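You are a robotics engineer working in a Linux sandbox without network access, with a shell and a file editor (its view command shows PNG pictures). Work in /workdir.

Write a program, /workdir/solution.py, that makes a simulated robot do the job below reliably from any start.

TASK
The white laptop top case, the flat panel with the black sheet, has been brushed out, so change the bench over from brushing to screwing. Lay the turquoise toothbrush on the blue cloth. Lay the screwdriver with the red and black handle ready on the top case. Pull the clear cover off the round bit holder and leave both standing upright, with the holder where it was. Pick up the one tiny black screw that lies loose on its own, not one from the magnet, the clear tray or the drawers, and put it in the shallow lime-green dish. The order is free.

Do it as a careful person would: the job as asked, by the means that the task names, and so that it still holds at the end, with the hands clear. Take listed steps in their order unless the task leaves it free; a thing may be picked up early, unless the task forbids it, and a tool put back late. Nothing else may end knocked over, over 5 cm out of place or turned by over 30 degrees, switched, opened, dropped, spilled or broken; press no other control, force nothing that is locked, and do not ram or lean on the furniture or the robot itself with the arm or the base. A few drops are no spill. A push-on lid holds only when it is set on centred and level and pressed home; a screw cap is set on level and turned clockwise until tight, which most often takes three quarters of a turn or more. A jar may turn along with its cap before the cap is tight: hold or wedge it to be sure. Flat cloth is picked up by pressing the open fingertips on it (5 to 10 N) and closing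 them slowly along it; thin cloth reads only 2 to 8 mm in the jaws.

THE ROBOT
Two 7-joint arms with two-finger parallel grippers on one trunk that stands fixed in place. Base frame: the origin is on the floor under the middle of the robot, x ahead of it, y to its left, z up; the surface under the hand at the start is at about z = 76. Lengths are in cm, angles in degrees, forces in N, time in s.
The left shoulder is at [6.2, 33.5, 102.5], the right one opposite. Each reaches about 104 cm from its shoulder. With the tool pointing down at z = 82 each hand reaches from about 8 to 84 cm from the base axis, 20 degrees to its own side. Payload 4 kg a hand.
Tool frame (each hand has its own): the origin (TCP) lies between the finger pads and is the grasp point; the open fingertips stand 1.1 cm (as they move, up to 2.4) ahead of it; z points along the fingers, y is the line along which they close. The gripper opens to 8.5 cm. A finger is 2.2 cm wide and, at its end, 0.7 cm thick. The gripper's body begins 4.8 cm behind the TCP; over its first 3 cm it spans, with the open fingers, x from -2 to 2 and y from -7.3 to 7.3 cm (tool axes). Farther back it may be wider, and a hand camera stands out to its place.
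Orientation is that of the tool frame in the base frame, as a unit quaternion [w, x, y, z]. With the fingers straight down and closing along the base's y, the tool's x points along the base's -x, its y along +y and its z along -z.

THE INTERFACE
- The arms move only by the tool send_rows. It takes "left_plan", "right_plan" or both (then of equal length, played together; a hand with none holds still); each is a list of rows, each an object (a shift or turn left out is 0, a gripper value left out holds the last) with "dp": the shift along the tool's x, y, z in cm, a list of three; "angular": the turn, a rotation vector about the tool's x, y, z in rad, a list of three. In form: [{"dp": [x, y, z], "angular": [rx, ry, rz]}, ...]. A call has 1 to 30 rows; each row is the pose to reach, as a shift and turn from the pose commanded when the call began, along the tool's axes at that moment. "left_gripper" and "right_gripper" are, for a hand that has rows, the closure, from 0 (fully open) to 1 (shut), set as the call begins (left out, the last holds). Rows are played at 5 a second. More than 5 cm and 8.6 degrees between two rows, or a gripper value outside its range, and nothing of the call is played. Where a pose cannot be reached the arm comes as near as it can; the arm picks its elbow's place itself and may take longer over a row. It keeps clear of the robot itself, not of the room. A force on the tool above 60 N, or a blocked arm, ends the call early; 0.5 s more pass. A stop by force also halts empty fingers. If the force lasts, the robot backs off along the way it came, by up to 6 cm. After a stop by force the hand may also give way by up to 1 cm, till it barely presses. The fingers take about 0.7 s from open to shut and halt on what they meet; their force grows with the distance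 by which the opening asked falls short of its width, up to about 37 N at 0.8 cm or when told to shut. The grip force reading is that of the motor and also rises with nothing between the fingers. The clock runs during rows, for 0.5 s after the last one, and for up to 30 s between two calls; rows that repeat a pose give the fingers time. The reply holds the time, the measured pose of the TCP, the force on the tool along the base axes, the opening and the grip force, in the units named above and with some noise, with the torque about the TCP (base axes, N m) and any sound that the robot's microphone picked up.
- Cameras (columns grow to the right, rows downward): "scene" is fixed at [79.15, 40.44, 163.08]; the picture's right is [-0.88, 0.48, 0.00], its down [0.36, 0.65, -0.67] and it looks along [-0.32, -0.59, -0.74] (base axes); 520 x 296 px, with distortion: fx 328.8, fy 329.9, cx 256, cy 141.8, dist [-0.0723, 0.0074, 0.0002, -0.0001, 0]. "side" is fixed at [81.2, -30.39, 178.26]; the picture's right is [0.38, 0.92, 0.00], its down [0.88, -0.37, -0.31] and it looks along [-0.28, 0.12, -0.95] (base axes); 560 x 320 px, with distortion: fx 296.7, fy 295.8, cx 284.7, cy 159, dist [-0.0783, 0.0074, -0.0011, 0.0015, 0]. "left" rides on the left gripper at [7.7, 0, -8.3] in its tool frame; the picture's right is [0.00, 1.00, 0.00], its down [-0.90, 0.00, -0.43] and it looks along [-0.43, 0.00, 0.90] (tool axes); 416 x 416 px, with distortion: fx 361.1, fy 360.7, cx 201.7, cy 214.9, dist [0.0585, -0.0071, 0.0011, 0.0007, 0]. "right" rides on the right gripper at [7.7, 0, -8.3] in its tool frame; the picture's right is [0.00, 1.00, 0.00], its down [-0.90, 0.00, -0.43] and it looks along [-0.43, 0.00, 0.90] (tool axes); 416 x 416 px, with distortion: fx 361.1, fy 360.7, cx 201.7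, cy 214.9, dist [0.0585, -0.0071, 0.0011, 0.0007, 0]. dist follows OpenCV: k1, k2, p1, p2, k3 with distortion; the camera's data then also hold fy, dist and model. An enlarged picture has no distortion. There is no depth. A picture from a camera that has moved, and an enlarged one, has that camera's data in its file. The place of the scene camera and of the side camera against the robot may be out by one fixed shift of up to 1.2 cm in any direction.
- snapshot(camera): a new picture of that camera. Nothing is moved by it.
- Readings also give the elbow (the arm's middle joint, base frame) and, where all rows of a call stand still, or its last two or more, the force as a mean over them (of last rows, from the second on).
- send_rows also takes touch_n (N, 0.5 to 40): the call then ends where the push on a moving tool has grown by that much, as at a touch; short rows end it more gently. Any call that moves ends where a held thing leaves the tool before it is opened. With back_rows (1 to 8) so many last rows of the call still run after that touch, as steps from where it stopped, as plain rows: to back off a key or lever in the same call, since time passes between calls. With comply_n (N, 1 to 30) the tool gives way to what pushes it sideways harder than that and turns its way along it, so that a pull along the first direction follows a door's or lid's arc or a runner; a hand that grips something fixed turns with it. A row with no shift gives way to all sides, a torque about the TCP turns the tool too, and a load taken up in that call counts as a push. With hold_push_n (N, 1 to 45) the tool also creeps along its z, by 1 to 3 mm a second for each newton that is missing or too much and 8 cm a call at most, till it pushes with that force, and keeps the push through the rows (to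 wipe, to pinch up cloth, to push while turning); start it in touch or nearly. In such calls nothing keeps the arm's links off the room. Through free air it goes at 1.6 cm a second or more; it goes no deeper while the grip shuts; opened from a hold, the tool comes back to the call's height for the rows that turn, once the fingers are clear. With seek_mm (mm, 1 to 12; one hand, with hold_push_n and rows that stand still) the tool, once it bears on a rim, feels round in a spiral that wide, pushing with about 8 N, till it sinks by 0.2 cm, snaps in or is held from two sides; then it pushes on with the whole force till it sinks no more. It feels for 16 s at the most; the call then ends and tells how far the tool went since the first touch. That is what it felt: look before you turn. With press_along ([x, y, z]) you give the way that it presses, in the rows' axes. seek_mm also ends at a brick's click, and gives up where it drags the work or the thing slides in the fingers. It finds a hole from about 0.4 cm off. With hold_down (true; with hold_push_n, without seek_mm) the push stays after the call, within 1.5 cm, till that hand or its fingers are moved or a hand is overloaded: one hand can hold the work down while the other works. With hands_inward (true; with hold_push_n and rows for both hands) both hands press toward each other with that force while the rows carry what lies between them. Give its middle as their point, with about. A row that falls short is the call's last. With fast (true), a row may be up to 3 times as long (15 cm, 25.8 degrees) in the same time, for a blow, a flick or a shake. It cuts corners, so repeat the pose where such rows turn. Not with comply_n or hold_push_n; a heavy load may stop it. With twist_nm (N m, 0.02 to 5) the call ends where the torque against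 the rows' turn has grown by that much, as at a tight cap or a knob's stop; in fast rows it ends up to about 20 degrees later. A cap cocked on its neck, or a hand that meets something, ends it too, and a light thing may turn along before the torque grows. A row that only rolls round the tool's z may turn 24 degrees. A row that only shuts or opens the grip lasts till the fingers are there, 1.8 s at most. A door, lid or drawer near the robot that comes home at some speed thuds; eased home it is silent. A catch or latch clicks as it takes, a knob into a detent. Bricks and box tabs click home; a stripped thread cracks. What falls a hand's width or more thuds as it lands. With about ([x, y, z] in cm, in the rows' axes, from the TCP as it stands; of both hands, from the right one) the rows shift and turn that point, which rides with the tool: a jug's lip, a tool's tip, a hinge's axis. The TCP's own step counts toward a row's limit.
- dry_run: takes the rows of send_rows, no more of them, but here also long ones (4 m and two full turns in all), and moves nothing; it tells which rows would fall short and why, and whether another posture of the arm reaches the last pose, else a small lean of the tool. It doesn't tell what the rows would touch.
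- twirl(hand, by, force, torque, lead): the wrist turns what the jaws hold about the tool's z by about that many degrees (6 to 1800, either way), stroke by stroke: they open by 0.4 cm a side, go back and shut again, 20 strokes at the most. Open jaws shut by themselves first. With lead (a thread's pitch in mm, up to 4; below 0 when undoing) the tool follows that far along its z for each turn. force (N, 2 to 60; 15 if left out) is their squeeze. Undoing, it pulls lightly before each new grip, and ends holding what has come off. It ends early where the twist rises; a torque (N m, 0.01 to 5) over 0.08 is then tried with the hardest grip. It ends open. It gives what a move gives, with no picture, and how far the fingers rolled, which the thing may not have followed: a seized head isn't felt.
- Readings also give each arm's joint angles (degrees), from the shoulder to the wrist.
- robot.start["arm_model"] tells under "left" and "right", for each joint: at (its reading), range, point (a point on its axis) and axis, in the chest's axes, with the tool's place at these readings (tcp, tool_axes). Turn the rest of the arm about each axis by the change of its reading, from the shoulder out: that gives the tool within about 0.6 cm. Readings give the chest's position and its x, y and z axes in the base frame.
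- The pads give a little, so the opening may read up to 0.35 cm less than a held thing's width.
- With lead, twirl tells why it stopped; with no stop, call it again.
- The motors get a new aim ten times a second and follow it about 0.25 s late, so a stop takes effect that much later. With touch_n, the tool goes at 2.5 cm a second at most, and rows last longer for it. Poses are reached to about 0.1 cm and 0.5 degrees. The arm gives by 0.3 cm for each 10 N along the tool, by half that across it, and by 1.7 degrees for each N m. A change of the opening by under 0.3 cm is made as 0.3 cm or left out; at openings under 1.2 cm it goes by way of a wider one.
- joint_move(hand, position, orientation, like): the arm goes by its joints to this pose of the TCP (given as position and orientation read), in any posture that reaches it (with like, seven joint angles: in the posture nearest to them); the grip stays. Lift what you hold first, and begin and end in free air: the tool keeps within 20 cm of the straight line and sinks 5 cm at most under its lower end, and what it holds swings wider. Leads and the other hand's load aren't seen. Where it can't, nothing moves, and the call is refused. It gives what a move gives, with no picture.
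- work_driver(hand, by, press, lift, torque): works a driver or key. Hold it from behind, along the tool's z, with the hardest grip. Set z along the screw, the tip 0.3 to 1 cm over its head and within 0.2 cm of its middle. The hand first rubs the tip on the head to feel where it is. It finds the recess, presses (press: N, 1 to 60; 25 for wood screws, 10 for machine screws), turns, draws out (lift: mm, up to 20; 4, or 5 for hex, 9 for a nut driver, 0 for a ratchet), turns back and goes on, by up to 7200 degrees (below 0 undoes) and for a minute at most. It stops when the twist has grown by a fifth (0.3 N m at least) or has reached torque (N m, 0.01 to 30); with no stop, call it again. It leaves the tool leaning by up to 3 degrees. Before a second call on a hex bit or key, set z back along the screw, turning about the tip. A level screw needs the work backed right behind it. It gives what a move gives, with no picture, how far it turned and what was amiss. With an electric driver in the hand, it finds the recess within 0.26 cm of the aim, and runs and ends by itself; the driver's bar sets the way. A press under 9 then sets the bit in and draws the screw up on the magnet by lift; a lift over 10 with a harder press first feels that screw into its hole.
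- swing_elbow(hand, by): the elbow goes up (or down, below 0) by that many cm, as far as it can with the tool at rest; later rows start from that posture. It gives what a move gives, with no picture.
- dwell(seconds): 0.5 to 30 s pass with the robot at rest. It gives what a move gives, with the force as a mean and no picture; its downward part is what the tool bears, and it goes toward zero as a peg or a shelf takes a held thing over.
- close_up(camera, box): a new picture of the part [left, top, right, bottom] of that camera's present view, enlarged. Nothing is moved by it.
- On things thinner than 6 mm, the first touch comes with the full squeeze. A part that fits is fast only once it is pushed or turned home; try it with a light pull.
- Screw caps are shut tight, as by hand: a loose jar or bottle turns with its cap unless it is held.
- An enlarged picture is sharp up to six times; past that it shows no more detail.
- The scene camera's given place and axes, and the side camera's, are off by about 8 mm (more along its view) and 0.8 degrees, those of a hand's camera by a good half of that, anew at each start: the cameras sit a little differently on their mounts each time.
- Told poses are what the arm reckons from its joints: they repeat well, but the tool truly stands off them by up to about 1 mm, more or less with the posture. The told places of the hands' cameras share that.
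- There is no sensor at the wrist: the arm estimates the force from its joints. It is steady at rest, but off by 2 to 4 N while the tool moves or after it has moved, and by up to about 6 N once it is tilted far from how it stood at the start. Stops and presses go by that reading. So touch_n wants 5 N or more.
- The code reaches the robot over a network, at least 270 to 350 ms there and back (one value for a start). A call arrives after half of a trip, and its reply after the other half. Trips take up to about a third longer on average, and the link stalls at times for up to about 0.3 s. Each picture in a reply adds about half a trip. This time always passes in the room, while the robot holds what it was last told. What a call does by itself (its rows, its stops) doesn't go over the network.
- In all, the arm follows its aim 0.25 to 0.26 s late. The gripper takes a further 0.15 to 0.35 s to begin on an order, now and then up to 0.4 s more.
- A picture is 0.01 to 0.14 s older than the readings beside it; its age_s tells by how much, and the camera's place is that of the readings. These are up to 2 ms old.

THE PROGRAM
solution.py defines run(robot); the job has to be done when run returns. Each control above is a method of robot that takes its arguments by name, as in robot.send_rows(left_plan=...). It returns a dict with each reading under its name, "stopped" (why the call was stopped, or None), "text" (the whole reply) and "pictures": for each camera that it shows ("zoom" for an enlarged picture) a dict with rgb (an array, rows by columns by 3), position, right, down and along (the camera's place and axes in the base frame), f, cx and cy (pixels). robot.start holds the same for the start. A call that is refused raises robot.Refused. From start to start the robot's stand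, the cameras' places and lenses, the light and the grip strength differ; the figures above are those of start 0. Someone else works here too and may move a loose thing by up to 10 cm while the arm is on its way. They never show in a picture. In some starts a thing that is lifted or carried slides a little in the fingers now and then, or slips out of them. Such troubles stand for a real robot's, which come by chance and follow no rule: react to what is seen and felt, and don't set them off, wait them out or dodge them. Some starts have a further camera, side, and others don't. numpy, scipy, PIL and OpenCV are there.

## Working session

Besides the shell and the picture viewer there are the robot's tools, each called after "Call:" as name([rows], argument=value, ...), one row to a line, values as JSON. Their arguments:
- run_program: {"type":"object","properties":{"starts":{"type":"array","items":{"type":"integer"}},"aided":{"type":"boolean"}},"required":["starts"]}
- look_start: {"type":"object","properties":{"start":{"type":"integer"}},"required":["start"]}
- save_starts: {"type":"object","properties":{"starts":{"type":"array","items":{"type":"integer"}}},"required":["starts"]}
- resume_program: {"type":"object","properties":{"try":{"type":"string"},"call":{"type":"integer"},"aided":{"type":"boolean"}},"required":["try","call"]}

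Start 0 reads:
clock: 0.0
left_position: [54.26, 3.76, 109.04]
left_orientation: [0.001, 0.0, 1.0, 0.0]
left_ft_force: [0.0, 0.0, 0.0]
left_wrist_torque: [0.0, 0.0, 0.0]
left_grip_width: 8.53
left_gripper_force: 0.1
left_joint angles: [26.1, 37.4, -12.7, 46.0, 7.7, 97.1, 144.8]
left_elbow: [29.1, 22.28, 136.0]
right_position: [45.05, -43.61, 113.82]
right_orientation: [0.001, 0.0, 1.0, 0.0]
right_ft_force: [0.0, 0.0, 0.0]
right_wrist_torque: [0.0, 0.0, 0.0]
right_grip_width: 8.53
right_gripper_force: 0.1
right_joint angles: [30.3, 18.7, 66.9, 77.0, -17.3, 95.1, -146.2]
right_elbow: [18.6, -26.7, 142.1]
chest position: [-0.01, 0.0, 102.48]
chest axes: [[1.0, -0.0002, 0.0], [0.0002, 1.0, 0.0], [0.0, 0.0, 1.0]]
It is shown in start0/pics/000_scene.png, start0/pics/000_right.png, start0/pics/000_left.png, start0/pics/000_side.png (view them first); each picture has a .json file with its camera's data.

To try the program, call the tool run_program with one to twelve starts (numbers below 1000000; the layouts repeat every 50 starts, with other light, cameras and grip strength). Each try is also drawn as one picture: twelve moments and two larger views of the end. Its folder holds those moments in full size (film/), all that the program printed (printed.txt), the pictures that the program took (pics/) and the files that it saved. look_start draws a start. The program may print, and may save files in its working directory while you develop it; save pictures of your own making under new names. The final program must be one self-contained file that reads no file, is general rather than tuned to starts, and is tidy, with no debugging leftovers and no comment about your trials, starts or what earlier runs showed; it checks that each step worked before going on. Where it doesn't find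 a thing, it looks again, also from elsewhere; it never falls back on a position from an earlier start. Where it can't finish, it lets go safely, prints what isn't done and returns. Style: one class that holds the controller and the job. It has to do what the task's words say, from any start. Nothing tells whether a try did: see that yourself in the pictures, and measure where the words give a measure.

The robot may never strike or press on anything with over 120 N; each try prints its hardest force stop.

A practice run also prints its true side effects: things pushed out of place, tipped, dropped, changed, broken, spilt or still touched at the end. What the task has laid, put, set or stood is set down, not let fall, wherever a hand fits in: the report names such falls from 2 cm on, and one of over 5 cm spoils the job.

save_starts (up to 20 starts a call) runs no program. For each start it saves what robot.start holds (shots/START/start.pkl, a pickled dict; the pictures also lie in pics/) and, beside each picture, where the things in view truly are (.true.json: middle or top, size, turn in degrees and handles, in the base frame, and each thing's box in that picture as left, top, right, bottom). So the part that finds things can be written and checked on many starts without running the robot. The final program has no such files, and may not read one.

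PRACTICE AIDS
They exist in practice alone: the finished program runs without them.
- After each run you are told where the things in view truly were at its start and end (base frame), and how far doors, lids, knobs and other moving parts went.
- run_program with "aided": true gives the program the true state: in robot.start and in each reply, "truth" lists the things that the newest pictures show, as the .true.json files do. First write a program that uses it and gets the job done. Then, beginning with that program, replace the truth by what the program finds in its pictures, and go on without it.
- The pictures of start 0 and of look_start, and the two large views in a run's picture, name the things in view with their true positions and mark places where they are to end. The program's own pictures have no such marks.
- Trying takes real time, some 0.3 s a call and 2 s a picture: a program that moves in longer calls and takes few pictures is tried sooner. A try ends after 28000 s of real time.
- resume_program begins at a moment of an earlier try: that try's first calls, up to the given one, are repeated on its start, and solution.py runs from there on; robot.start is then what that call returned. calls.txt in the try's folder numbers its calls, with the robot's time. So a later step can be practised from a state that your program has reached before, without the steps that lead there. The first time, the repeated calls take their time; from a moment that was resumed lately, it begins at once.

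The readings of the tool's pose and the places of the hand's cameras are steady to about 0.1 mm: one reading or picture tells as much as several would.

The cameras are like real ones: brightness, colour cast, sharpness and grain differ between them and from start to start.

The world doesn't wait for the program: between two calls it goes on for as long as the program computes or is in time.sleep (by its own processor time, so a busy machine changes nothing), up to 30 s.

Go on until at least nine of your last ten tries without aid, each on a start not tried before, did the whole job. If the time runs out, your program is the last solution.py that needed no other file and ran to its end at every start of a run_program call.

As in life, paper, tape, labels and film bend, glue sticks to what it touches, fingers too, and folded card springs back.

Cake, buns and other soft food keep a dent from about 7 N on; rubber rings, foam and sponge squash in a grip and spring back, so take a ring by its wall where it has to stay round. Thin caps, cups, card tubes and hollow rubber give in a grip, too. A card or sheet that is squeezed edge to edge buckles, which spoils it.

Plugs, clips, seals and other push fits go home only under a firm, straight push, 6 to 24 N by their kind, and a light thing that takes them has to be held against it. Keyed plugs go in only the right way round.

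```bash
cd /workdir; ls -laR . | head -60; cat start0/pics/*.json; nproc; free -g; python3 -c "import cv2, scipy, numpy; print(cv2.__version__, scipy.__version__, numpy.__version__)"; pip list 2>/dev/null
```

```text
.:
total 16
drwxr-xr-x  4 agent agent 4096 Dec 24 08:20 .
drwxr-xr-x 22 root  root  4096 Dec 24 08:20 ..
drwxr-xr-x  2 agent agent 4096 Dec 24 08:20 pics
drwxr-xr-x  3 agent agent 4096 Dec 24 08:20 start0

./pics:
total 8
drwxr-xr-x 2 agent agent 4096 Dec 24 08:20 .
drwxr-xr-x 4 agent agent 4096 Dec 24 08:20 ..

./start0:
total 12
drwxr-xr-x 3 agent agent 4096 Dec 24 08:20 .
drwxr-xr-x 4 agent agent 4096 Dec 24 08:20 ..
drwxr-xr-x 2 agent agent 4096 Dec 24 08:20 pics

./start0/pics:
total 1180
drwxr-xr-x 2 agent agent   4096 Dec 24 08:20 .
drwxr-xr-x 3 agent agent   4096 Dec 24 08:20 ..
-rw-r--r-- 1 agent agent    272 Jan  1  1970 000_left.json
-rw-r--r-- 1 agent agent 308652 Jan  1  1970 000_left.png
-rw-r--r-- 1 agent agent    269 Jan  1  1970 000_right.json
-rw-r--r-- 1 agent agent 282892 Jan  1  1970 000_right.png
-rw-r--r-- 1 agent agent    274 Jan  1  1970 000_scene.json
-rw-r--r-- 1 agent agent 260528 Jan  1  1970 000_scene.png
-rw-r--r-- 1 agent agent    273 Jan  1  1970 000_side.json
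-rw-r--r-- 1 agent agent 322316 Jan  1  1970 000_side.png
{"position": [46.58, 3.81, 117.32], "right": [0.0011, 1.0, -0.0003], "down": [0.9017, -0.0008, 0.4324], "along": [0.4324, -0.0007, -0.9017], "f": 361.1, "cx": 201.7, "cy": 214.9, "fy": 360.7, "dist": [0.0585, -0.0071, 0.0011, 0.0007, 0], "model": "radial", "age_s": 0.039}{"position": [37.44, -43.7, 122.06], "right": [0.0012, 1.0, 0.0], "down": [0.9016, -0.0011, 0.4326], "along": [0.4326, -0.0005, -0.9016], "f": 361.1, "cx": 201.7, "cy": 214.9, "fy": 360.7, "dist": [0.0585, -0.0071, 0.0011, 0.0007, 0], "model": "radial", "age_s": 0.033}{"position": [79.15, 40.44, 163.08], "right": [-0.8762, 0.4819, 0.0], "down": [0.3568, 0.6486, -0.6723], "along": [-0.324, -0.5891, -0.7403], "f": 328.8, "cx": 256.0, "cy": 141.8, "fy": 329.9, "dist": [-0.0723, 0.0074, 0.0002, -0.0001, 0], "model": "radial", "age_s": 0.074}{"position": [81.2, -30.39, 178.26], "right": [0.3847, 0.9231, 0.0], "down": [0.8789, -0.3663, -0.3057], "along": [-0.2822, 0.1176, -0.9521], "f": 296.7, "cx": 284.7, "cy": 159.0, "fy": 295.8, "dist": [-0.0783, 0.0074, -0.0011, 0.0015, 0], "model": "radial", "age_s": 0.07}2
               total        used        free      shared  buff/cache   available
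Mem:               3           0           3           0           0           3
Swap:              0           0           0
4.12.0 1.16.1 2.3.5
```

View /workdir/start0/pics/000_scene.png

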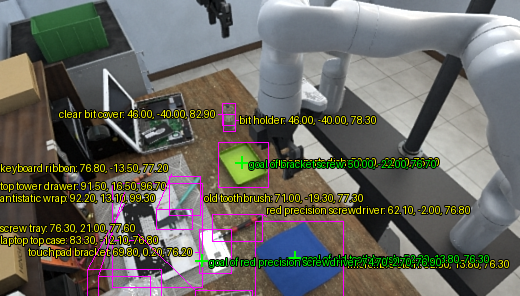

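View /workdir/start0/pics/000_side.png

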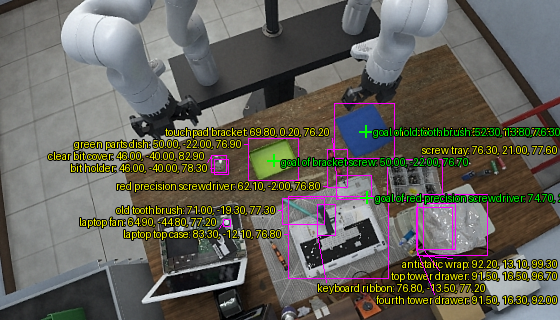

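View /workdir/start0/pics/000_left.png

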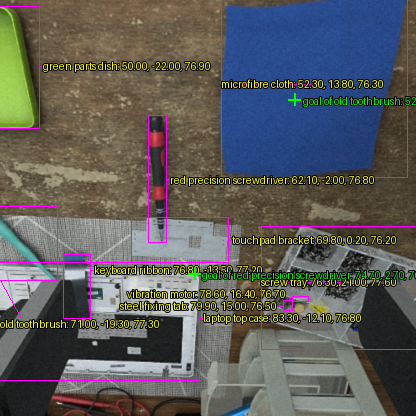

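View /workdir/start0/pics/000_right.png

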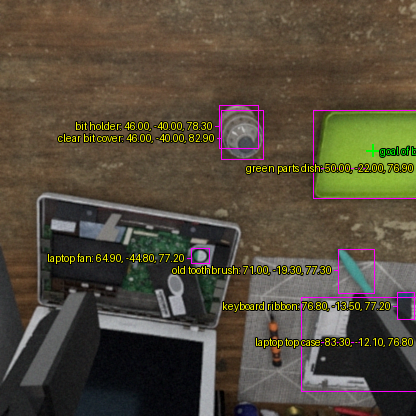

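Call:
save_starts(starts=[0,1,2,3,4,5,6,7,8,9,10,11,12,13,14,15,16,17,18,19])

```text
shots/0: start.pkl, pics/000_scene.true.json, pics/000_right.true.json, pics/000_left.true.json, pics/000_side.true.json
shots/1: start.pkl, pics/000_scene.true.json, pics/000_right.true.json, pics/000_left.true.json, pics/000_side.true.json
shots/2: start.pkl, pics/000_scene.true.json, pics/000_right.true.json, pics/000_left.true.json, pics/000_side.true.json
shots/3: start.pkl, pics/000_scene.true.json, pics/000_right.true.json, pics/000_left.true.json, pics/000_side.true.json
shots/4: start.pkl, pics/000_scene.true.json, pics/000_right.true.json, pics/000_left.true.json, pics/000_side.true.json
shots/5: start.pkl, pics/000_scene.true.json, pics/000_right.true.json, pics/000_left.true.json, pics/000_side.true.json
shots/6: start.pkl, pics/000_scene.true.json, pics/000_right.true.json, pics/000_left.true.json, pics/000_side.true.json
shots/7: start.pkl, pics/000_scene.true.json, pics/000_right.true.json, pics/000_left.true.json, pics/000_side.true.json
shots/8: start.pkl, pics/000_scene.true.json, pics/000_right.true.json, pics/000_left.true.json, pics/000_side.true.json
shots/9: start.pkl, pics/000_scene.true.json, pics/000_right.true.json, pics/000_left.true.json, pics/000_side.true.json
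shots/10: start.pkl, pics/000_scene.true.json, pics/000_right.true.json, pics/000_left.true.json, pics/000_side.true.json
shots/11: start.pkl, pics/000_scene.true.json, pics/000_right.true.json, pics/000_left.true.json, pics/000_side.true.json
shots/12: start.pkl, pics/000_scene.true.json, pics/000_right.true.json, pics/000_left.true.json, pics/000_side.true.json
shots/13: start.pkl, pics/000_scene.true.json, pics/000_right.true.json, pics/000_left.true.json, pics/000_side.true.json
shots/14: start.pkl, pics/000_scene.true.json, pics/000_right.true.json, pics/000_left.true.json, pics/000_side.true.json
shots/15: start.pkl, pics/000_scene.true.json, pics/000_right.true.json, pics/000_left.true.json, pics/000_side.true.json
shots/16: start.pkl, pics/000_scene.true.json, pics/000_right.true.json, pics/000_left.true.json, pics/000_side.true.json
shots/17: start.pkl, pics/000_scene.true.json, pics/000_right.true.json, pics/000_left.true.json, pics/000_side.true.json
shots/18: start.pkl, pics/000_scene.true.json, pics/000_right.true.json, pics/000_left.true.json, pics/000_side.true.json
shots/19: start.pkl, pics/000_scene.true.json, pics/000_right.true.json, pics/000_left.true.json, pics/000_side.true.json
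```

```bash
cd /workdir; ls -R shots | head -30; cat shots/0/pics/*side*.true.json
```

```text
shots:
0
1
10
11
12
13
14
15
16
17
18
19
2
3
4
5
6
7
8
9

shots/0:
pics
start.pkl

shots/0/pics:
000_left.json
000_left.png
000_left.true.json
{"time_s": 0.0, "things": [{"name": "old toothbrush", "centre": [71.0, -19.3, 77.3], "size": [16.4, 1.6, 1.5], "yaw": 37.0, "tilt": 4, "foot_top_z": [76.0, 78.5], "box": [282, 198, 324, 224]}, {"name": "microfibre cloth", "centre": [52.3, 13.8, 76.3], "corners": [[60.7, 5.8, 76.3], [60.1, 22.4, 76.3], [43.4, 22.0, 76.3], [44.1, 5.4, 76.3]], "top_z": 76.5, "own_corners": [[43.4, 22.0, 76.3], [44.1, 5.4, 76.3], [60.7, 5.8, 76.3], [60.1, 22.4, 76.3]], "lies_open": 1.0, "box": [334, 103, 394, 158]}, {"name": "red precision screwdriver", "centre": [62.1, -2.0, 76.8], "size": [1.5, 1.5, 15.6], "yaw": -90.0, "tilt": 90, "foot_top_z": [76.0, 77.5], "box": [327, 149, 347, 187]}, {"name": "laptop top case", "centre": [83.3, -12.1, 76.8], "size": [28.7, 18.7, 1.4], "yaw": -93.0, "tilt": 0, "foot_top_z": [76.1, 77.5], "box": [288, 196, 388, 278]}, {"name": "bit holder", "centre": [46.0, -40.0, 78.3], "size": [4.5, 4.5, 4.7], "yaw": -90.0, "tilt": 0, "foot_top_z": [76.0, 80.7], "box": [214, 159, 228, 174]}, {"name": "green parts dish", "centre": [50.0, -22.0, 76.9], "size": [15.0, 11.0, 1.8], "yaw": -90.0, "tilt": 0, "foot_top_z": [76.0, 77.8], "box": [248, 138, 298, 180]}, {"name": "clear bit cover", "centre": [46.0, -40.0, 82.9], "size": [4.3, 4.3, 8.2], "yaw": -90.0, "tilt": 0, "foot_top_z": [78.8, 87.0], "box": [211, 155, 226, 172]}, {"name": "touchpad bracket", "centre": [69.8, 0.2, 76.2], "size": [12.2, 5.7, 0.2], "yaw": -94.0, "tilt": 0, "foot_top_z": [76.1, 76.3], "box": [336, 175, 371, 199]}, {"name": "antistatic wrap", "centre": [92.2, 13.1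, 99.3], "corners": [[100.8, 19.3, 99.5], [87.0, 22.0, 100.5], [83.3, 8.7, 96.1], [97.2, 6.9, 93.3]], "top_z": 101.3, "own_corners": [[87.0, 22.0, 100.5], [83.3, 8.7, 96.1], [97.2, 6.9, 93.3], [100.8, 19.3, 99.5]], "lies_open": 0.7, "box": [417, 194, 487, 255]}, {"name": "top tower drawer", "centre": [91.5, 16.5, 96.7], "handles": [[91.5, 9.8, 96.2]], "moves": "slides", "axis": [0.0, -1.0, 0.0], "now": 0.0, "shut_open": [0.0, 9.5], "box": [423, 203, 455, 249]}, {"name": "laptop fan", "centre": [64.9, -44.8, 77.2], "moves": "turns", "axis": [0.0, 0.0, 1.0], "pivot": [64.9, -44.8, 77.2], "now": -0.0, "shut_open": [0.0, 360.0], "box": [223, 219, 230, 226]}, {"name": "vibration motor", "centre": [78.6, 16.4, 76.7], "size": [0.7, 0.7, 2.1], "yaw": -177.0, "tilt": 90, "foot_top_z": [76.3, 77.2]}, {"name": "screw tray", "centre": [76.3, 21.0, 77.6], "size": [16.6, 13.3, 3.3], "yaw": -109.0, "tilt": 0, "foot_top_z": [76.0, 79.3], "box": [387, 159, 442, 200]}, {"name": "keyboard ribbon", "centre": [76.8, -13.5, 77.2], "corners": [[82.0, -12.5, 77.0], [71.8, -12.2, 76.5], [71.8, -14.6, 76.9], [81.8, -14.9, 77.0]], "top_z": 78.1, "own_corners": [[71.8, -12.2, 76.5], [71.8, -14.6, 76.9], [81.8, -14.9, 77.0], [82.0, -12.5, 77.0]], "lies_open": 1.0, "box": [317, 204, 335, 235]}, {"name": "fourth tower drawer", "centre": [91.5, 16.3, 92.0], "handles": [[91.5, 9.1, 91.4]], "moves": "slides", "axis": [0.0, -1.0, 0.0], "now": 0.0, "shut_open": [0.0, 9.5], "box": [416, 207, 452, 249]}, {"name": "steel fixing tab", "centre": [79.9, 15.0, 76.5], "size": [1.7, 0.6, 0.1], "yaw": -30.0, "tilt": 0, "foot_top_z": [76.4, 76.5]}]}
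```

Call:
save_starts(starts=[20,21,22,23,24,25,26,27,28,29,30,31,32,33,34,35,36,37,38,39])

```text
shots/20: start.pkl, pics/000_scene.true.json, pics/000_right.true.json, pics/000_left.true.json, pics/000_side.true.json
shots/21: start.pkl, pics/000_scene.true.json, pics/000_right.true.json, pics/000_left.true.json, pics/000_side.true.json
shots/22: start.pkl, pics/000_scene.true.json, pics/000_right.true.json, pics/000_left.true.json, pics/000_side.true.json
shots/23: start.pkl, pics/000_scene.true.json, pics/000_right.true.json, pics/000_left.true.json, pics/000_side.true.json
shots/24: start.pkl, pics/000_scene.true.json, pics/000_right.true.json, pics/000_left.true.json, pics/000_side.true.json
shots/25: start.pkl, pics/000_scene.true.json, pics/000_right.true.json, pics/000_left.true.json, pics/000_side.true.json
shots/26: start.pkl, pics/000_scene.true.json, pics/000_right.true.json, pics/000_left.true.json, pics/000_side.true.json
shots/27: start.pkl, pics/000_scene.true.json, pics/000_right.true.json, pics/000_left.true.json, pics/000_side.true.json
shots/28: start.pkl, pics/000_scene.true.json, pics/000_right.true.json, pics/000_left.true.json, pics/000_side.true.json
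shots/29: start.pkl, pics/000_scene.true.json, pics/000_right.true.json, pics/000_left.true.json, pics/000_side.true.json
shots/30: start.pkl, pics/000_scene.true.json, pics/000_right.true.json, pics/000_left.true.json, pics/000_side.true.json
shots/31: start.pkl, pics/000_scene.true.json, pics/000_right.true.json, pics/000_left.true.json, pics/000_side.true.json
shots/32: start.pkl, pics/000_scene.true.json, pics/000_right.true.json, pics/000_left.true.json, pics/000_side.true.json
shots/33: start.pkl, pics/000_scene.true.json, pics/000_right.true.json, pics/000_left.true.json, pics/000_side.true.json
shots/34: start.pkl, pics/000_scene.true.json, pics/000_right.true.json, pics/000_left.true.json, pics/000_side.true.json
shots/35: start.pkl, pics/000_scene.true.json, pics/000_right.true.json, pics/000_left.true.json, pics/000_side.true.json
shots/36: start.pkl, pics/000_scene.true.json, pics/000_right.true.json, pics/000_left.true.json, pics/000_side.true.json
shots/37: start.pkl, pics/000_scene.true.json, pics/000_right.true.json, pics/000_left.true.json, pics/000_side.true.json
shots/38: start.pkl, pics/000_scene.true.json, pics/000_right.true.json, pics/000_left.true.json, pics/000_side.true.json
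shots/39: start.pkl, pics/000_scene.true.json, pics/000_right.true.json, pics/000_left.true.json, pics/000_side.true.json
```

```bash
cd /workdir; cat > /tmp/a.py <<'E'
import json,glob,pickle
import numpy as np
names={}
for s in range(40):
    th={}
    for f in glob.glob(f'shots/{s}/pics/*.true.json'):
        for t in json.load(open(f))['things']:
            th[t['name']]=t
    for n,t in th.items(): names.setdefault(n,[]).append((s,t))
for n,l in names.items():
    c=np.array([t['centre'] for s,t in l])
    print(n,len(l),c.min(0),c.max(0),l[0][1].get('size'),[t.get('yaw') for s,t in l][:12])
d=pickle.load(open('shots/1/start.pkl','rb'))
for k,v in d.items():
    if k=='pictures':
        for c,p in v.items(): print(c,{a:(b if a!='rgb' else b.shape) for a,b in p.items()})
    else: print(k,v)
E
python3 /tmp/a.py
```

```text
old toothbrush 40 [ 71.  -29.3  77.3] [ 81.  -19.3  77.3] [16.4, 1.6, 1.5] [37.0, 37.0, 37.0, 37.0, 37.0, 37.0, 37.0, 37.0, 37.0, 37.0, 37.0, 37.0]
microfibre cloth 40 [52.3  3.8 76.3] [62.3 13.8 76.3] None [None, None, None, None, None, None, None, None, None, None, None, None]
red precision screwdriver 40 [ 62.1 -12.   76.8] [72.1 -2.  76.8] [1.5, 1.5, 15.6] [-90.0, -90.0, -90.0, -90.0, -90.0, -90.0, -90.0, -90.0, -90.0, -90.0, -90.0, -90.0]
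laptop top case 40 [ 83.3 -22.1  76.8] [ 93.3 -12.1  76.8] [28.7, 18.7, 1.4] [-93.0, -93.0, -93.0, -93.0, -93.0, -93.0, -93.0, -93.0, -93.0, -93.0, -93.0, -93.0]
bit holder 40 [ 46.  -50.   78.3] [ 56.  -40.   78.3] [4.5, 4.5, 4.7] [-90.0, -90.0, -90.0, -90.0, -90.0, -90.0, -90.0, -90.0, -90.0, -90.0, -90.0, -90.0]
green parts dish 40 [ 50.  -32.   76.9] [ 60.  -22.   76.9] [15.0, 11.0, 1.8] [-90.0, -90.0, -90.0, -90.0, -90.0, -90.0, -90.0, -90.0, -90.0, -90.0, -90.0, -90.0]
clear bit cover 40 [ 46.  -50.   82.9] [ 56.  -40.   82.9] [4.3, 4.3, 8.2] [-90.0, -90.0, -90.0, -90.0, -90.0, -90.0, -90.0, -90.0, -90.0, -90.0, -90.0, -90.0]
touchpad bracket 20 [69.8 -9.8 76.2] [79.8  0.2 76.2] [12.2, 5.7, 0.2] [-94.0, -94.0, -94.0, -94.0, -94.0, -94.0, -94.0, -94.0, -94.0, -94.0, -94.0, -94.0]
antistatic wrap 10 [92.2  3.1 99.3] [97.2 13.1 99.3] None [None, None, None, None, None, None, None, None, None, None]
top tower drawer 6 [91.5 11.5 96.7] [96.5 16.5 96.7] None [None, None, None, None, None, None]
laptop fan 21 [ 64.9 -54.8  77.2] [ 74.9 -44.8  77.2] None [None, None, None, None, None, None, None, None, None, None, None, None]
vibration motor 10 [78.6  6.4 76.7] [83.6 16.4 76.7] [0.7, 0.7, 2.1] [-177.0, -177.0, -177.0, -177.0, -177.0, -177.0, -177.0, -177.0, -177.0, -177.0]
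screw tray 10 [76.3 11.  77.6] [81.3 21.  77.6] [16.6, 13.3, 3.3] [-109.0, -109.0, -109.0, -109.0, -109.0, -109.0, -109.0, -109.0, -109.0, -109.0]
keyboard ribbon 6 [ 76.8 -23.5  77.2] [ 81.8 -13.5  77.2] None [None, None, None, None, None, None]
fourth tower drawer 4 [91.5 11.3 92. ] [91.5 16.3 92. ] None [None, None, None, None]
steel fixing tab 6 [79.9  5.  76.5] [84.9 15.  76.5] [1.7, 0.6, 0.1] [-30.0, -30.0, -30.0, -30.0, -30.0, -30.0]
driver bit 3 [ 46.  -44.   80.9] [ 52.  -41.4  80.9] [0.4, 0.3, 2.0] [-90.0, -90.0, -90.0]
hard drive 11 [ 70.4 -58.2  77.8] [ 80.4 -48.2  77.8] [7.0, 10.0, 0.8] [-78.0, -78.0, -78.0, -78.0, -78.0, -78.0, -78.0, -78.0, -78.0, -78.0, -78.0]
opened laptop 11 [ 66.7 -64.3  76.9] [ 76.7 -54.3  76.9] [27.9, 18.6, 1.8] [-100.0, -100.0, -100.0, -100.0, -100.0, -100.0, -100.0, -100.0, -100.0, -100.0, -100.0]
laptop lid 4 [ 78.9 -61.5  86.6] [ 83.9 -56.5  86.6] None [None, None, None, None]
buzzer disc 1 [85.4 11.6 76.5] [85.4 11.6 76.5] [1.7, 1.7, 0.1] [-91.0]
yellow warning plate 1 [85.  14.2 76.5] [85.  14.2 76.5] [2.7, 1.6, 0.1] [-132.0]
memory module 2 [89.  12.  86.8] [89.  12.  86.8] [6.8, 3.0, 0.3] [-93.0, -93.0]
stopped None
text clock: 0.0
left_position: [45.73, -4.61, 115.39]
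left_orientation: [0.0, 0.001, 1.0, 0.0]
left_ft_force: [0.0, 0.0, 0.0]
left_wrist_torque: [0.0, 0.0, 0.0]
left_grip_width: 8.52
left_gripper_force: 0.0
left_joint angles: [45.4, 36.1, 6.2, 35.6, -3.9, 108.4, 138.5]
left_elbow: [23.8, 15.72, 136.4]
right_position: [41.12, -47.43, 109.7]
right_orientation: [0.0, 0.0, 1.0, -0.001]
right_ft_force: [0.0, 0.0, 0.0]
right_wrist_torque: [0.0, 0.0, 0.0]
right_grip_width: 8.52
right_gripper_force: 0.0
right_joint angles: [19.2, 11.3, 51.9, 88.3, -8.8, 84.6, -146.9]
right_elbow: [14.51, -30.91, 143.61]
chest position: [-0.0, -0.0, 102.47]
chest axes: [[1.0, -0.0002, 0.0], [0.0002, 1.0, 0.0], [0.0, 0.0, 1.0]]
clock 0.0
left_position [45.73, -4.61, 115.39]
left_orientation [0.0, 0.001, 1.0, 0.0]
left_ft_force [0.0, 0.0, 0.0]
left_wrist_torque [0.0, 0.0, 0.0]
left_grip_width 8.52
left_gripper_force 0.0
left_joint angles [45.4, 36.1, 6.2, 35.6, -3.9, 108.4, 138.5]
left_elbow [23.8, 15.72, 136.4]
right_position [41.12, -47.43, 109.7]
right_orientation [0.0, 0.0, 1.0, -0.001]
right_ft_force [0.0, 0.0, 0.0]
right_wrist_torque [0.0, 0.0, 0.0]
right_grip_width 8.52
right_gripper_force 0.0
right_joint angles [19.2, 11.3, 51.9, 88.3, -8.8, 84.6, -146.9]
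right_elbow [14.51, -30.91, 143.61]
chest position [-0.0, -0.0, 102.47]
chest axes [[1.0, -0.0002, 0.0], [0.0002, 1.0, 0.0], [0.0, 0.0, 1.0]]
scene {'position': array([ 97.1 ,  39.83, 149.49]), 'right': array([-0.8241,  0.5665,  0.    ]), 'down': array([ 0.3391,  0.4932, -0.8011]), 'along': array([-0.4538, -0.6602, -0.5985]), 'f': 345.0, 'cx': 256.0, 'cy': 141.8, 'fy': 346.1, 'dist': array([-0.0723,  0.0074,  0.0002, -0.0001,  0.    ]), 'model': 'radial', 'age_s': 0.025, 'rgb': (296, 520, 3)}
right {'position': array([ 33.38, -47.3 , 117.95]), 'right': array([ 0.0022,  1.    , -0.0021]), 'down': array([ 0.9022, -0.0011,  0.4313]), 'along': array([ 0.4313, -0.0028, -0.9022]), 'f': 361.1, 'cx': 201.7, 'cy': 214.9, 'fy': 360.7, 'dist': array([ 0.0585, -0.0071,  0.0011,  0.0007,  0.    ]), 'model': 'radial', 'age_s': 0.046, 'rgb': (416, 416, 3)}
left {'position': array([ 37.98,  -4.63, 123.66]), 'right': array([ 3.8e-03,  1.0e+00, -5.0e-04]), 'down': array([ 0.9028, -0.0032,  0.4301]), 'along': array([ 0.4301, -0.0021, -0.9028]), 'f': 361.1, 'cx': 201.7, 'cy': 214.9, 'fy': 360.7, 'dist': array([ 0.0585, -0.0071,  0.0011,  0.0007,  0.    ]), 'model': 'radial', 'age_s': 0.029, 'rgb': (416, 416, 3)}
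side {'position': array([ 83.51, -19.4 , 180.52]), 'right': array([-0.1286,  0.9917,  0.    ]), 'down': array([ 0.9562,  0.124 , -0.2651]), 'along': array([-0.2629, -0.0341, -0.9642]), 'f': 283.3, 'cx': 284.7, 'cy': 159.0, 'fy': 282.4, 'dist': array([-0.0783,  0.0074, -0.0011,  0.0015,  0.    ]), 'model': 'radial', 'age_s': 0.032, 'rgb': (320, 560, 3)}
arm_model {'left': {'at': [45.35, 36.09, 6.21, 35.61, -3.88, 108.4, 138.5], 'range': [[-175.0, 175.0], [-126.0, 126.0], [-175.0, 175.0], [2.0, 145.0], [-175.0, 175.0], [-117.0, 117.0], [-175.0, 175.0]], 'point': [[6.0, 33.0, -12.84], [6.38, 33.38, 0.0], [15.55, 25.01, 17.0], [23.84, 15.71, 33.96], [38.23, 2.11, 40.5], [45.74, -4.57, 43.85], [45.73, -4.59, 27.1]], 'axis': [[0.0, 0.0, -1.0], [0.7114, 0.7028, 0.0], [0.414, -0.4191, 0.8081], [0.6458, 0.7608, 0.0637], [0.7101, -0.6292, 0.3159], [0.6633, 0.7484, -0.0005], [-0.0002, -0.0005, -1.0]], 'slides': [False, False, False, False, False, False, False], 'tcp': [45.73, -4.6, 12.9], 'tool_axes': [[-1.0, 0.0009, 0.0002], [0.0009, 1.0, -0.0005], [-0.0002, -0.0005, -1.0]]}, 'right': {'at': [19.2, 11.28, 51.95, 88.32, -8.83, 84.64, -146.95], 'range': [[-175.0, 175.0], [-126.0, 126.0], [-175.0, 175.0], [2.0, 145.0], [-175.0, 175.0], [-117.0, 117.0], [-175.0, 175.0]], 'point': [[6.0, -33.0, -12.84], [6.18, -33.51, 0.0], [10.27, -32.76, 20.63], [14.5, -30.87, 41.16], [32.23, -41.65, 39.15], [41.09, -47.38, 38.18], [41.11, -47.4, 21.44]], 'axis': [[0.0, 0.0, 1.0], [-0.3289, 0.9444, 0.0], [-0.1847, -0.0643, -0.9807], [0.5265, 0.8361, -0.154], [-0.8349, 0.5427, 0.0917], [0.5449, 0.8385, -0.0011], [-0.0008, 0.0019, 1.0]], 'slides': [False, False, False, False, False, False, False], 'tcp': [41.12, -47.42, 7.23], 'tool_axes': [[-1.0, -0.0006, -0.0008], [-0.0006, 1.0, -0.0019], [0.0008, -0.0019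, -1.0]]}}
```

Call:
save_starts(starts=[40,41,42,43,44,45,46,47,48,49,50,51,100,153,777,12345,99998])

```text
shots/40: start.pkl, pics/000_scene.true.json, pics/000_right.true.json, pics/000_left.true.json, pics/000_side.true.json
shots/41: start.pkl, pics/000_scene.true.json, pics/000_right.true.json, pics/000_left.true.json, pics/000_side.true.json
shots/42: start.pkl, pics/000_scene.true.json, pics/000_right.true.json, pics/000_left.true.json, pics/000_side.true.json
shots/43: start.pkl, pics/000_scene.true.json, pics/000_right.true.json, pics/000_left.true.json, pics/000_side.true.json
shots/44: start.pkl, pics/000_scene.true.json, pics/000_right.true.json, pics/000_left.true.json, pics/000_side.true.json
shots/45: start.pkl, pics/000_scene.true.json, pics/000_right.true.json, pics/000_left.true.json, pics/000_side.true.json
shots/46: start.pkl, pics/000_scene.true.json, pics/000_right.true.json, pics/000_left.true.json, pics/000_side.true.json
shots/47: start.pkl, pics/000_scene.true.json, pics/000_right.true.json, pics/000_left.true.json, pics/000_side.true.json
shots/48: start.pkl, pics/000_scene.true.json, pics/000_right.true.json, pics/000_left.true.json, pics/000_side.true.json
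shots/49: start.pkl, pics/000_scene.true.json, pics/000_right.true.json, pics/000_left.true.json, pics/000_side.true.json
shots/50: start.pkl, pics/000_scene.true.json, pics/000_right.true.json, pics/000_left.true.json, pics/000_side.true.json
shots/51: start.pkl, pics/000_scene.true.json, pics/000_right.true.json, pics/000_left.true.json, pics/000_side.true.json
shots/100: start.pkl, pics/000_scene.true.json, pics/000_right.true.json, pics/000_left.true.json, pics/000_side.true.json
shots/153: start.pkl, pics/000_scene.true.json, pics/000_right.true.json, pics/000_left.true.json, pics/000_side.true.json
shots/777: start.pkl, pics/000_scene.true.json, pics/000_right.true.json, pics/000_left.true.json, pics/000_side.true.json
shots/12345: start.pkl, pics/000_scene.true.json, pics/000_right.true.json, pics/000_left.true.json, pics/000_side.true.json
shots/99998: start.pkl, pics/000_scene.true.json, pics/000_right.true.json, pics/000_left.true.json, pics/000_side.true.json
```

```bash
cd /workdir; cat > /tmp/a.py <<'E'
import json,glob,pickle,os
import numpy as np
for s in sorted(map(int,os.listdir('shots'))):
    th={}
    for f in glob.glob(f'shots/{s}/pics/*.true.json'):
        for t in json.load(open(f))['things']:
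            th[t['name']]=t
    d=pickle.load(open(f'shots/{s}/start.pkl','rb'))
    h=np.array(th['bit holder']['centre'])
    print(s,h,[list((np.array(th[n]['centre'])-h).round(1)[:2].tolist()) for n in ['old toothbrush','microfibre cloth','red precision screwdriver','laptop top case','green parts dish']],d['left_position'],d['right_position'],d['chest position'],list(d['pictures']))
E
python3 /tmp/a.py
python3 - <<'E'
import cv2,numpy as np
rows=[]
for s in [0,1,2,3]:
    rows.append(np.hstack([cv2.imread(f'/workdir/shots/{s}/pics/000_{c}.png') for c in ['right','left']]))
cv2.imwrite('/tmp/m.png',np.vstack([np.hstack(rows[:2]),np.hstack(rows[2:])]))
cv2.imwrite('/tmp/s.png',cv2.resize(cv2.imread('/workdir/shots/0/pics/000_side.png'),None,fx=3,fy=3,interpolation=cv2.INTER_CUBIC))
cv2.imwrite('/tmp/s2.png',cv2.resize(cv2.imread('/workdir/shots/1/pics/000_scene.png'),None,fx=3,fy=3,interpolation=cv2.INTER_CUBIC))
E
```

```text
0 [ 46.  -40.   78.3] [[25.0, 20.7], [6.3, 53.8], [16.1, 38.0], [37.3, 27.9], [4.0, 18.0]] [54.26, 3.76, 109.04] [45.05, -43.61, 113.82] [-0.01, 0.0, 102.48] ['scene', 'right', 'left', 'side']
1 [ 51.  -50.   78.3] [[25.0, 20.7], [6.3, 53.8], [16.1, 38.0], [37.3, 27.9], [4.0, 18.0]] [45.73, -4.61, 115.39] [41.12, -47.43, 109.7] [-0.0, -0.0, 102.47] ['scene', 'right', 'left', 'side']
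2 [ 51.  -40.   78.3] [[25.0, 20.7], [6.3, 53.8], [16.1, 38.0], [37.3, 27.9], [4.0, 18.0]] [45.8, 4.31, 115.69] [43.59, -32.51, 112.83] [-0.01, -0.01, 102.46] ['scene', 'right', 'left', 'side']
3 [ 46.  -45.   78.3] [[25.0, 20.7], [6.3, 53.8], [16.1, 38.0], [37.3, 27.9], [4.0, 18.0]] [45.61, 5.57, 115.61] [42.29, -34.19, 113.51] [-0.01, -0.02, 102.49] ['scene', 'right', 'left', 'side']
4 [ 56.  -45.   78.3] [[25.0, 20.7], [6.3, 53.8], [16.1, 38.0], [37.3, 27.9], [4.0, 18.0]] [54.26, 2.32, 107.36] [44.31, -40.44, 109.17] [0.01, 0.0, 102.48] ['scene', 'right', 'left', 'side']
5 [ 51.  -45.   78.3] [[25.0, 20.7], [6.3, 53.8], [16.1, 38.0], [37.3, 27.9], [4.0, 18.0]] [45.87, 3.34, 115.58] [37.47, -39.42, 115.39] [0.02, -0.01, 102.49] ['scene', 'right', 'left', 'side']
6 [ 46.  -40.   78.3] [[25.0, 20.7], [6.3, 53.8], [16.1, 38.0], [37.3, 27.9], [4.0, 18.0]] [45.78, 4.25, 115.41] [44.46, -31.29, 105.25] [-0.0, -0.01, 102.48] ['scene', 'right', 'left', 'side']
7 [ 51.  -50.   78.3] [[25.0, 20.7], [6.3, 53.8], [16.1, 38.0], [37.3, 27.9], [4.0, 18.0]] [45.94, 1.94, 115.63] [39.57, -37.27, 115.23] [-0.0, 0.0, 102.49] ['scene', 'right', 'left', 'side']
8 [ 51.  -40.   78.3] [[25.0, 20.7], [6.3, 53.8], [16.1, 38.0], [37.3, 27.9], [4.0, 18.0]] [54.17, 4.15, 107.54] [43.62, -40.87, 115.51] [-0.01, 0.0, 102.46] ['scene', 'right', 'left', 'side']
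9 [ 46.  -45.   78.3] [[25.0, 20.7], [6.3, 53.8], [16.1, 38.0], [37.3, 27.9], [4.0, 18.0]] [45.74, 4.69, 115.63] [40.05, -36.65, 112.7] [-0.0, -0.01, 102.48] ['scene', 'right', 'left', 'side']
10 [ 56.  -45.   78.3] [[25.0, 20.7], [6.3, 53.8], [16.1, 38.0], [37.3, 27.9], [4.0, 18.0]] [54.33, -0.13, 107.8] [49.39, -47.73, 107.56] [0.01, 0.01, 102.49] ['scene', 'right', 'left', 'side']
11 [ 51.  -45.   78.3] [[25.0, 20.7], [6.3, 53.8], [16.1, 38.0], [37.3, 27.9], [4.0, 18.0]] [45.82, 4.35, 115.68] [43.26, -32.94, 109.28] [0.0, -0.01, 102.48] ['scene', 'right', 'left', 'side']
12 [ 46.  -40.   78.3] [[25.0, 20.7], [6.3, 53.8], [16.1, 38.0], [37.3, 27.9], [4.0, 18.0]] [45.78, 4.32, 114.34] [44.82, -38.35, 109.1] [0.01, 0.0, 102.48] ['scene', 'right', 'left', 'side']
13 [ 51.  -50.   78.3] [[25.0, 20.7], [6.3, 53.8], [16.1, 38.0], [37.3, 27.9], [4.0, 18.0]] [54.03, -5.7, 106.33] [45.79, -42.86, 109.32] [0.0, 0.01, 102.48] ['scene', 'right', 'left', 'side']
14 [ 51.  -40.   78.3] [[25.0, 20.7], [6.3, 53.8], [16.1, 38.0], [37.3, 27.9], [4.0, 18.0]] [54.3, 1.79, 108.11] [49.52, -38.47, 105.41] [-0.0, 0.0, 102.48] ['scene', 'right', 'left', 'side']
15 [ 46.  -45.   78.3] [[25.0, 20.7], [6.3, 53.8], [16.1, 38.0], [37.3, 27.9], [4.0, 18.0]] [45.94, -1.1, 115.53] [39.95, -45.68, 107.05] [-0.01, -0.0, 102.48] ['scene', 'right', 'left', 'side']
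16 [ 56.  -45.   78.3] [[25.0, 20.7], [6.3, 53.8], [16.1, 38.0], [37.3, 27.9], [4.0, 18.0]] [54.25, 3.24, 109.43] [37.39, -26.83, 113.24] [-0.0, 0.02, 102.47] ['scene', 'right', 'left', 'side']
17 [ 51.  -45.   78.3] [[25.0, 20.7], [6.3, 53.8], [16.1, 38.0], [37.3, 27.9], [4.0, 18.0]] [45.6, 5.76, 115.63] [42.96, -33.35, 112.09] [0.0, -0.02, 102.48] ['scene', 'right', 'left', 'side']
18 [ 46.  -40.   78.3] [[25.0, 20.7], [6.3, 53.8], [16.1, 38.0], [37.3, 27.9], [4.0, 18.0]] [45.15, 8.59, 111.3] [42.22, -34.22, 112.76] [-0.0, 0.01, 102.48] ['scene', 'right', 'left', 'side']
19 [ 51.  -50.   78.3] [[25.0, 20.7], [6.3, 53.8], [16.1, 38.0], [37.3, 27.9], [4.0, 18.0]] [54.13, -4.68, 108.29] [44.6, -54.61, 110.32] [0.0, -0.01, 102.47] ['scene', 'right', 'left', 'side']
20 [ 51.  -40.   78.3] [[25.0, 20.7], [6.3, 53.8], [16.1, 38.0], [37.3, 27.9], [4.0, 18.0]] [54.18, 4.06, 108.35] [44.23, -31.62, 111.15] [0.0, -0.0, 102.5] ['scene', 'right', 'left', 'side']
21 [ 46.  -45.   78.3] [[25.0, 20.7], [6.3, 53.8], [16.1, 38.0], [37.3, 27.9], [4.0, 18.0]] [54.34, -1.79, 109.21] [42.03, -46.51, 113.4] [0.01, 0.01, 102.47] ['scene', 'right', 'left', 'side']
22 [ 56.  -45.   78.3] [[25.0, 20.7], [6.3, 53.8], [16.1, 38.0], [37.3, 27.9], [4.0, 18.0]] [54.32, 0.27, 108.74] [41.35, -35.23, 113.43] [-0.0, 0.0, 102.48] ['scene', 'right', 'left', 'side']
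23 [ 51.  -45.   78.3] [[25.0, 20.7], [6.3, 53.8], [16.1, 38.0], [37.3, 27.9], [4.0, 18.0]] [54.29, 3.07, 106.38] [43.03, -33.22, 112.96] [0.01, 0.01, 102.48] ['scene', 'right', 'left', 'side']
24 [ 51.  -50.   78.3] [[25.0, 20.7], [6.3, 53.8], [16.1, 38.0], [37.3, 27.9], [4.0, 18.0]] [45.9, -2.87, 115.65] [45.37, -57.65, 109.52] [0.01, 0.01, 102.48] ['scene', 'right', 'left', 'side']
25 [ 51.  -40.   78.3] [[25.0, 20.7], [6.3, 53.8], [16.1, 38.0], [37.3, 27.9], [4.0, 18.0]] [45.02, 9.27, 108.94] [44.85, -38.46, 107.89] [-0.0, -0.0, 102.48] ['scene', 'right', 'left', 'side']
26 [ 46.  -45.   78.3] [[25.0, 20.7], [6.3, 53.8], [16.1, 38.0], [37.3, 27.9], [4.0, 18.0]] [54.24, -1.91, 107.44] [39.64, -37.15, 115.28] [-0.0, 0.0, 102.48] ['scene', 'right', 'left', 'side']
27 [ 56.  -45.   78.3] [[25.0, 20.7], [6.3, 53.8], [16.1, 38.0], [37.3, 27.9], [4.0, 18.0]] [45.86, 3.52, 115.61] [38.86, -38.06, 114.79] [0.0, 0.01, 102.47] ['scene', 'right', 'left', 'side']
28 [ 51.  -45.   78.3] [[25.0, 20.7], [6.3, 53.8], [16.1, 38.0], [37.3, 27.9], [4.0, 18.0]] [45.49, 6.7, 105.37] [42.38, -34.12, 107.67] [0.0, 0.01, 102.49] ['scene', 'right', 'left', 'side']
29 [ 51.  -40.   78.3] [[25.0, 20.7], [6.3, 53.8], [16.1, 38.0], [37.3, 27.9], [4.0, 18.0]] [37.15, 5.89, 114.43] [48.75, -36.01, 109.77] [-0.02, 0.01, 102.47] ['scene', 'right', 'left', 'side']
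30 [ 46.  -45.   78.3] [[25.0, 20.7], [6.3, 53.8], [16.1, 38.0], [37.3, 27.9], [4.0, 18.0]] [54.27, 3.14, 109.84] [42.22, -34.31, 110.84] [0.01, -0.01, 102.47] ['scene', 'right', 'left', 'side']
31 [ 56.  -45.   78.3] [[25.0, 20.7], [6.3, 53.8], [16.1, 38.0], [37.3, 27.9], [4.0, 18.0]] [53.9, 6.57, 109.68] [45.43, -38.23, 114.26] [0.01, 0.0, 102.48] ['scene', 'right', 'left', 'side']
32 [ 51.  -45.   78.3] [[25.0, 20.7], [6.3, 53.8], [16.1, 38.0], [37.3, 27.9], [4.0, 18.0]] [45.89, 2.69, 115.61] [43.14, -33.17, 110.18] [-0.01, -0.01, 102.48] ['scene', 'right', 'left', 'side']
33 [ 51.  -40.   78.3] [[25.0, 20.7], [6.3, 53.8], [16.1, 38.0], [37.3, 27.9], [4.0, 18.0]] [45.12, 8.89, 104.89] [38.25, -25.6, 114.37] [-0.01, 0.0, 102.47] ['scene', 'right', 'left', 'side']
34 [ 46.  -45.   78.3] [[25.0, 20.7], [6.3, 53.8], [16.1, 38.0], [37.3, 27.9], [4.0, 18.0]] [45.98, -1.58, 115.61] [48.45, -41.22, 109.09] [-0.03, -0.0, 102.46] ['scene', 'right', 'left', 'side']
35 [ 56.  -45.   78.3] [[25.0, 20.7], [6.3, 53.8], [16.1, 38.0], [37.3, 27.9], [4.0, 18.0]] [37.02, 6.69, 114.26] [45.98, -48.58, 110.6] [-0.01, -0.01, 102.49] ['scene', 'right', 'left', 'side']
36 [ 51.  -45.   78.3] [[25.0, 20.7], [6.3, 53.8], [16.1, 38.0], [37.3, 27.9], [4.0, 18.0]] [54.33, 2.47, 108.77] [38.84, -38.05, 114.54] [0.01, 0.0, 102.48] ['scene', 'right', 'left', 'side']
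37 [ 51.  -40.   78.3] [[25.0, 20.7], [6.3, 53.8], [16.1, 38.0], [37.3, 27.9], [4.0, 18.0]] [37.11, 6.22, 115.33] [43.89, -32.08, 107.66] [0.01, -0.0, 102.49] ['scene', 'right', 'left', 'side']
38 [ 46.  -45.   78.3] [[25.0, 20.7], [6.3, 53.8], [16.1, 38.0], [37.3, 27.9], [4.0, 18.0]] [45.61, 5.98, 114.02] [44.81, -51.06, 106.4] [0.0, 0.02, 102.49] ['scene', 'right', 'left', 'side']
39 [ 56.  -45.   78.3] [[25.0, 20.7], [6.3, 53.8], [16.1, 38.0], [37.3, 27.9], [4.0, 18.0]] [54.35, 0.61, 108.26] [46.02, -35.71, 111.22] [0.0, 0.02, 102.49] ['scene', 'right', 'left', 'side']
40 [ 51.  -45.   78.3] [[25.0, 20.7], [6.3, 53.8], [16.1, 38.0], [37.3, 27.9], [4.0, 18.0]] [45.96, -1.14, 115.63] [42.53, -41.18, 108.92] [-0.0, 0.0, 102.48] ['scene', 'right', 'left', 'side']
41 [ 46.  -45.   78.3] [[25.0, 20.7], [6.3, 53.8], [16.1, 38.0], [37.3, 27.9], [4.0, 18.0]] [45.96, 2.53, 115.18] [48.93, -43.54, 109.91] [0.01, -0.0, 102.47] ['scene', 'right', 'left', 'side']
42 [ 56.  -45.   78.3] [[25.0, 20.7], [6.3, 53.8], [16.1, 38.0], [37.3, 27.9], [4.0, 18.0]] [57.24, 6.93, 104.88] [42.94, -45.68, 113.86] [-0.01, 0.0, 102.48] ['scene', 'right', 'left', 'side']
43 [ 51.  -45.   78.3] [[25.0, 20.7], [6.3, 53.8], [16.1, 38.0], [37.3, 27.9], [4.0, 18.0]] [45.7, 4.93, 114.85] [40.42, -43.96, 113.03] [0.0, -0.0, 102.49] ['scene', 'right', 'left', 'side']
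44 [ 46.  -45.   78.3] [[25.0, 20.7], [6.3, 53.8], [16.1, 38.0], [37.3, 27.9], [4.0, 18.0]] [53.97, 6.36, 110.22] [41.9, -43.14, 110.74] [-0.0, -0.0, 102.49] ['scene', 'right', 'left', 'side']
45 [ 56.  -45.   78.3] [[25.0, 20.7], [6.3, 53.8], [16.1, 38.0], [37.3, 27.9], [4.0, 18.0]] [45.69, 4.87, 115.62] [46.08, -42.51, 110.69] [0.01, 0.01, 102.48] ['scene', 'right', 'left', 'side']
46 [ 51.  -45.   78.3] [[25.0, 20.7], [6.3, 53.8], [16.1, 38.0], [37.3, 27.9], [4.0, 18.0]] [54.24, 3.2, 106.59] [40.57, -44.36, 110.66] [-0.01, -0.01, 102.47] ['scene', 'right', 'left', 'side']
47 [ 56.  -45.   78.3] [[25.0, 20.7], [6.3, 53.8], [16.1, 38.0], [37.3, 27.9], [4.0, 18.0]] [45.36, 7.63, 109.13] [48.4, -42.61, 109.76] [0.02, 0.0, 102.49] ['scene', 'right', 'left', 'side']
48 [ 51.  -45.   78.3] [[25.0, 20.7], [6.3, 53.8], [16.1, 38.0], [37.3, 27.9], [4.0, 18.0]] [45.96, -1.5, 115.22] [43.03, -33.22, 110.03] [0.0, -0.01, 102.48] ['scene', 'right', 'left', 'side']
49 [ 51.  -45.   78.3] [[25.0, 20.7], [6.3, 53.8], [16.1, 38.0], [37.3, 27.9], [4.0, 18.0]] [45.57, 5.67, 115.6] [43.55, -45.1, 112.22] [0.0, -0.01, 102.49] ['scene', 'right', 'left', 'side']
50 [ 46.  -40.   78.3] [[25.0, 20.7], [6.3, 53.8], [16.1, 38.0], [37.3, 27.9], [4.0, 18.0]] [46.0, 0.37, 115.62] [47.11, -41.38, 110.99] [-0.0, -0.01, 102.47] ['scene', 'right', 'left', 'side']
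51 [ 51.  -50.   78.3] [[25.0, 20.7], [6.3, 53.8], [16.1, 38.0], [37.3, 27.9], [4.0, 18.0]] [54.31, 0.47, 106.08] [40.07, -45.61, 114.17] [-0.01, 0.0, 102.5] ['scene', 'right', 'left', 'side']
100 [ 46.  -40.   78.3] [[25.0, 20.7], [6.3, 53.8], [16.1, 38.0], [37.3, 27.9], [4.0, 18.0]] [54.07, 5.06, 107.53] [43.11, -33.1, 107.51] [-0.02, 0.01, 102.48] ['scene', 'right', 'left', 'side']
153 [ 46.  -45.   78.3] [[25.0, 20.7], [6.3, 53.8], [16.1, 38.0], [37.3, 27.9], [4.0, 18.0]] [54.1, 5.29, 107.9] [43.49, -40.84, 114.03] [-0.0, 0.0, 102.48] ['scene', 'right', 'left', 'side']
777 [ 56.  -45.   78.3] [[25.0, 20.7], [6.3, 53.8], [16.1, 38.0], [37.3, 27.9], [4.0, 18.0]] [45.8, 4.01, 115.65] [46.41, -38.09, 111.71] [0.0, -0.01, 102.48] ['scene', 'right', 'left', 'side']
12345 [ 56.  -45.   78.3] [[25.0, 20.7], [6.3, 53.8], [16.1, 38.0], [37.3, 27.9], [4.0, 18.0]] [54.31, 0.55, 106.54] [36.15, -28.29, 114.23] [-0.01, -0.01, 102.49] ['scene', 'right', 'left', 'side']
99998 [ 51.  -45.   78.3] [[25.0, 20.7], [6.3, 53.8], [16.1, 38.0], [37.3, 27.9], [4.0, 18.0]] [45.36, 7.04, 109.28] [42.7, -33.68, 110.03] [0.02, -0.0, 102.48] ['scene', 'right', 'left', 'side']
```

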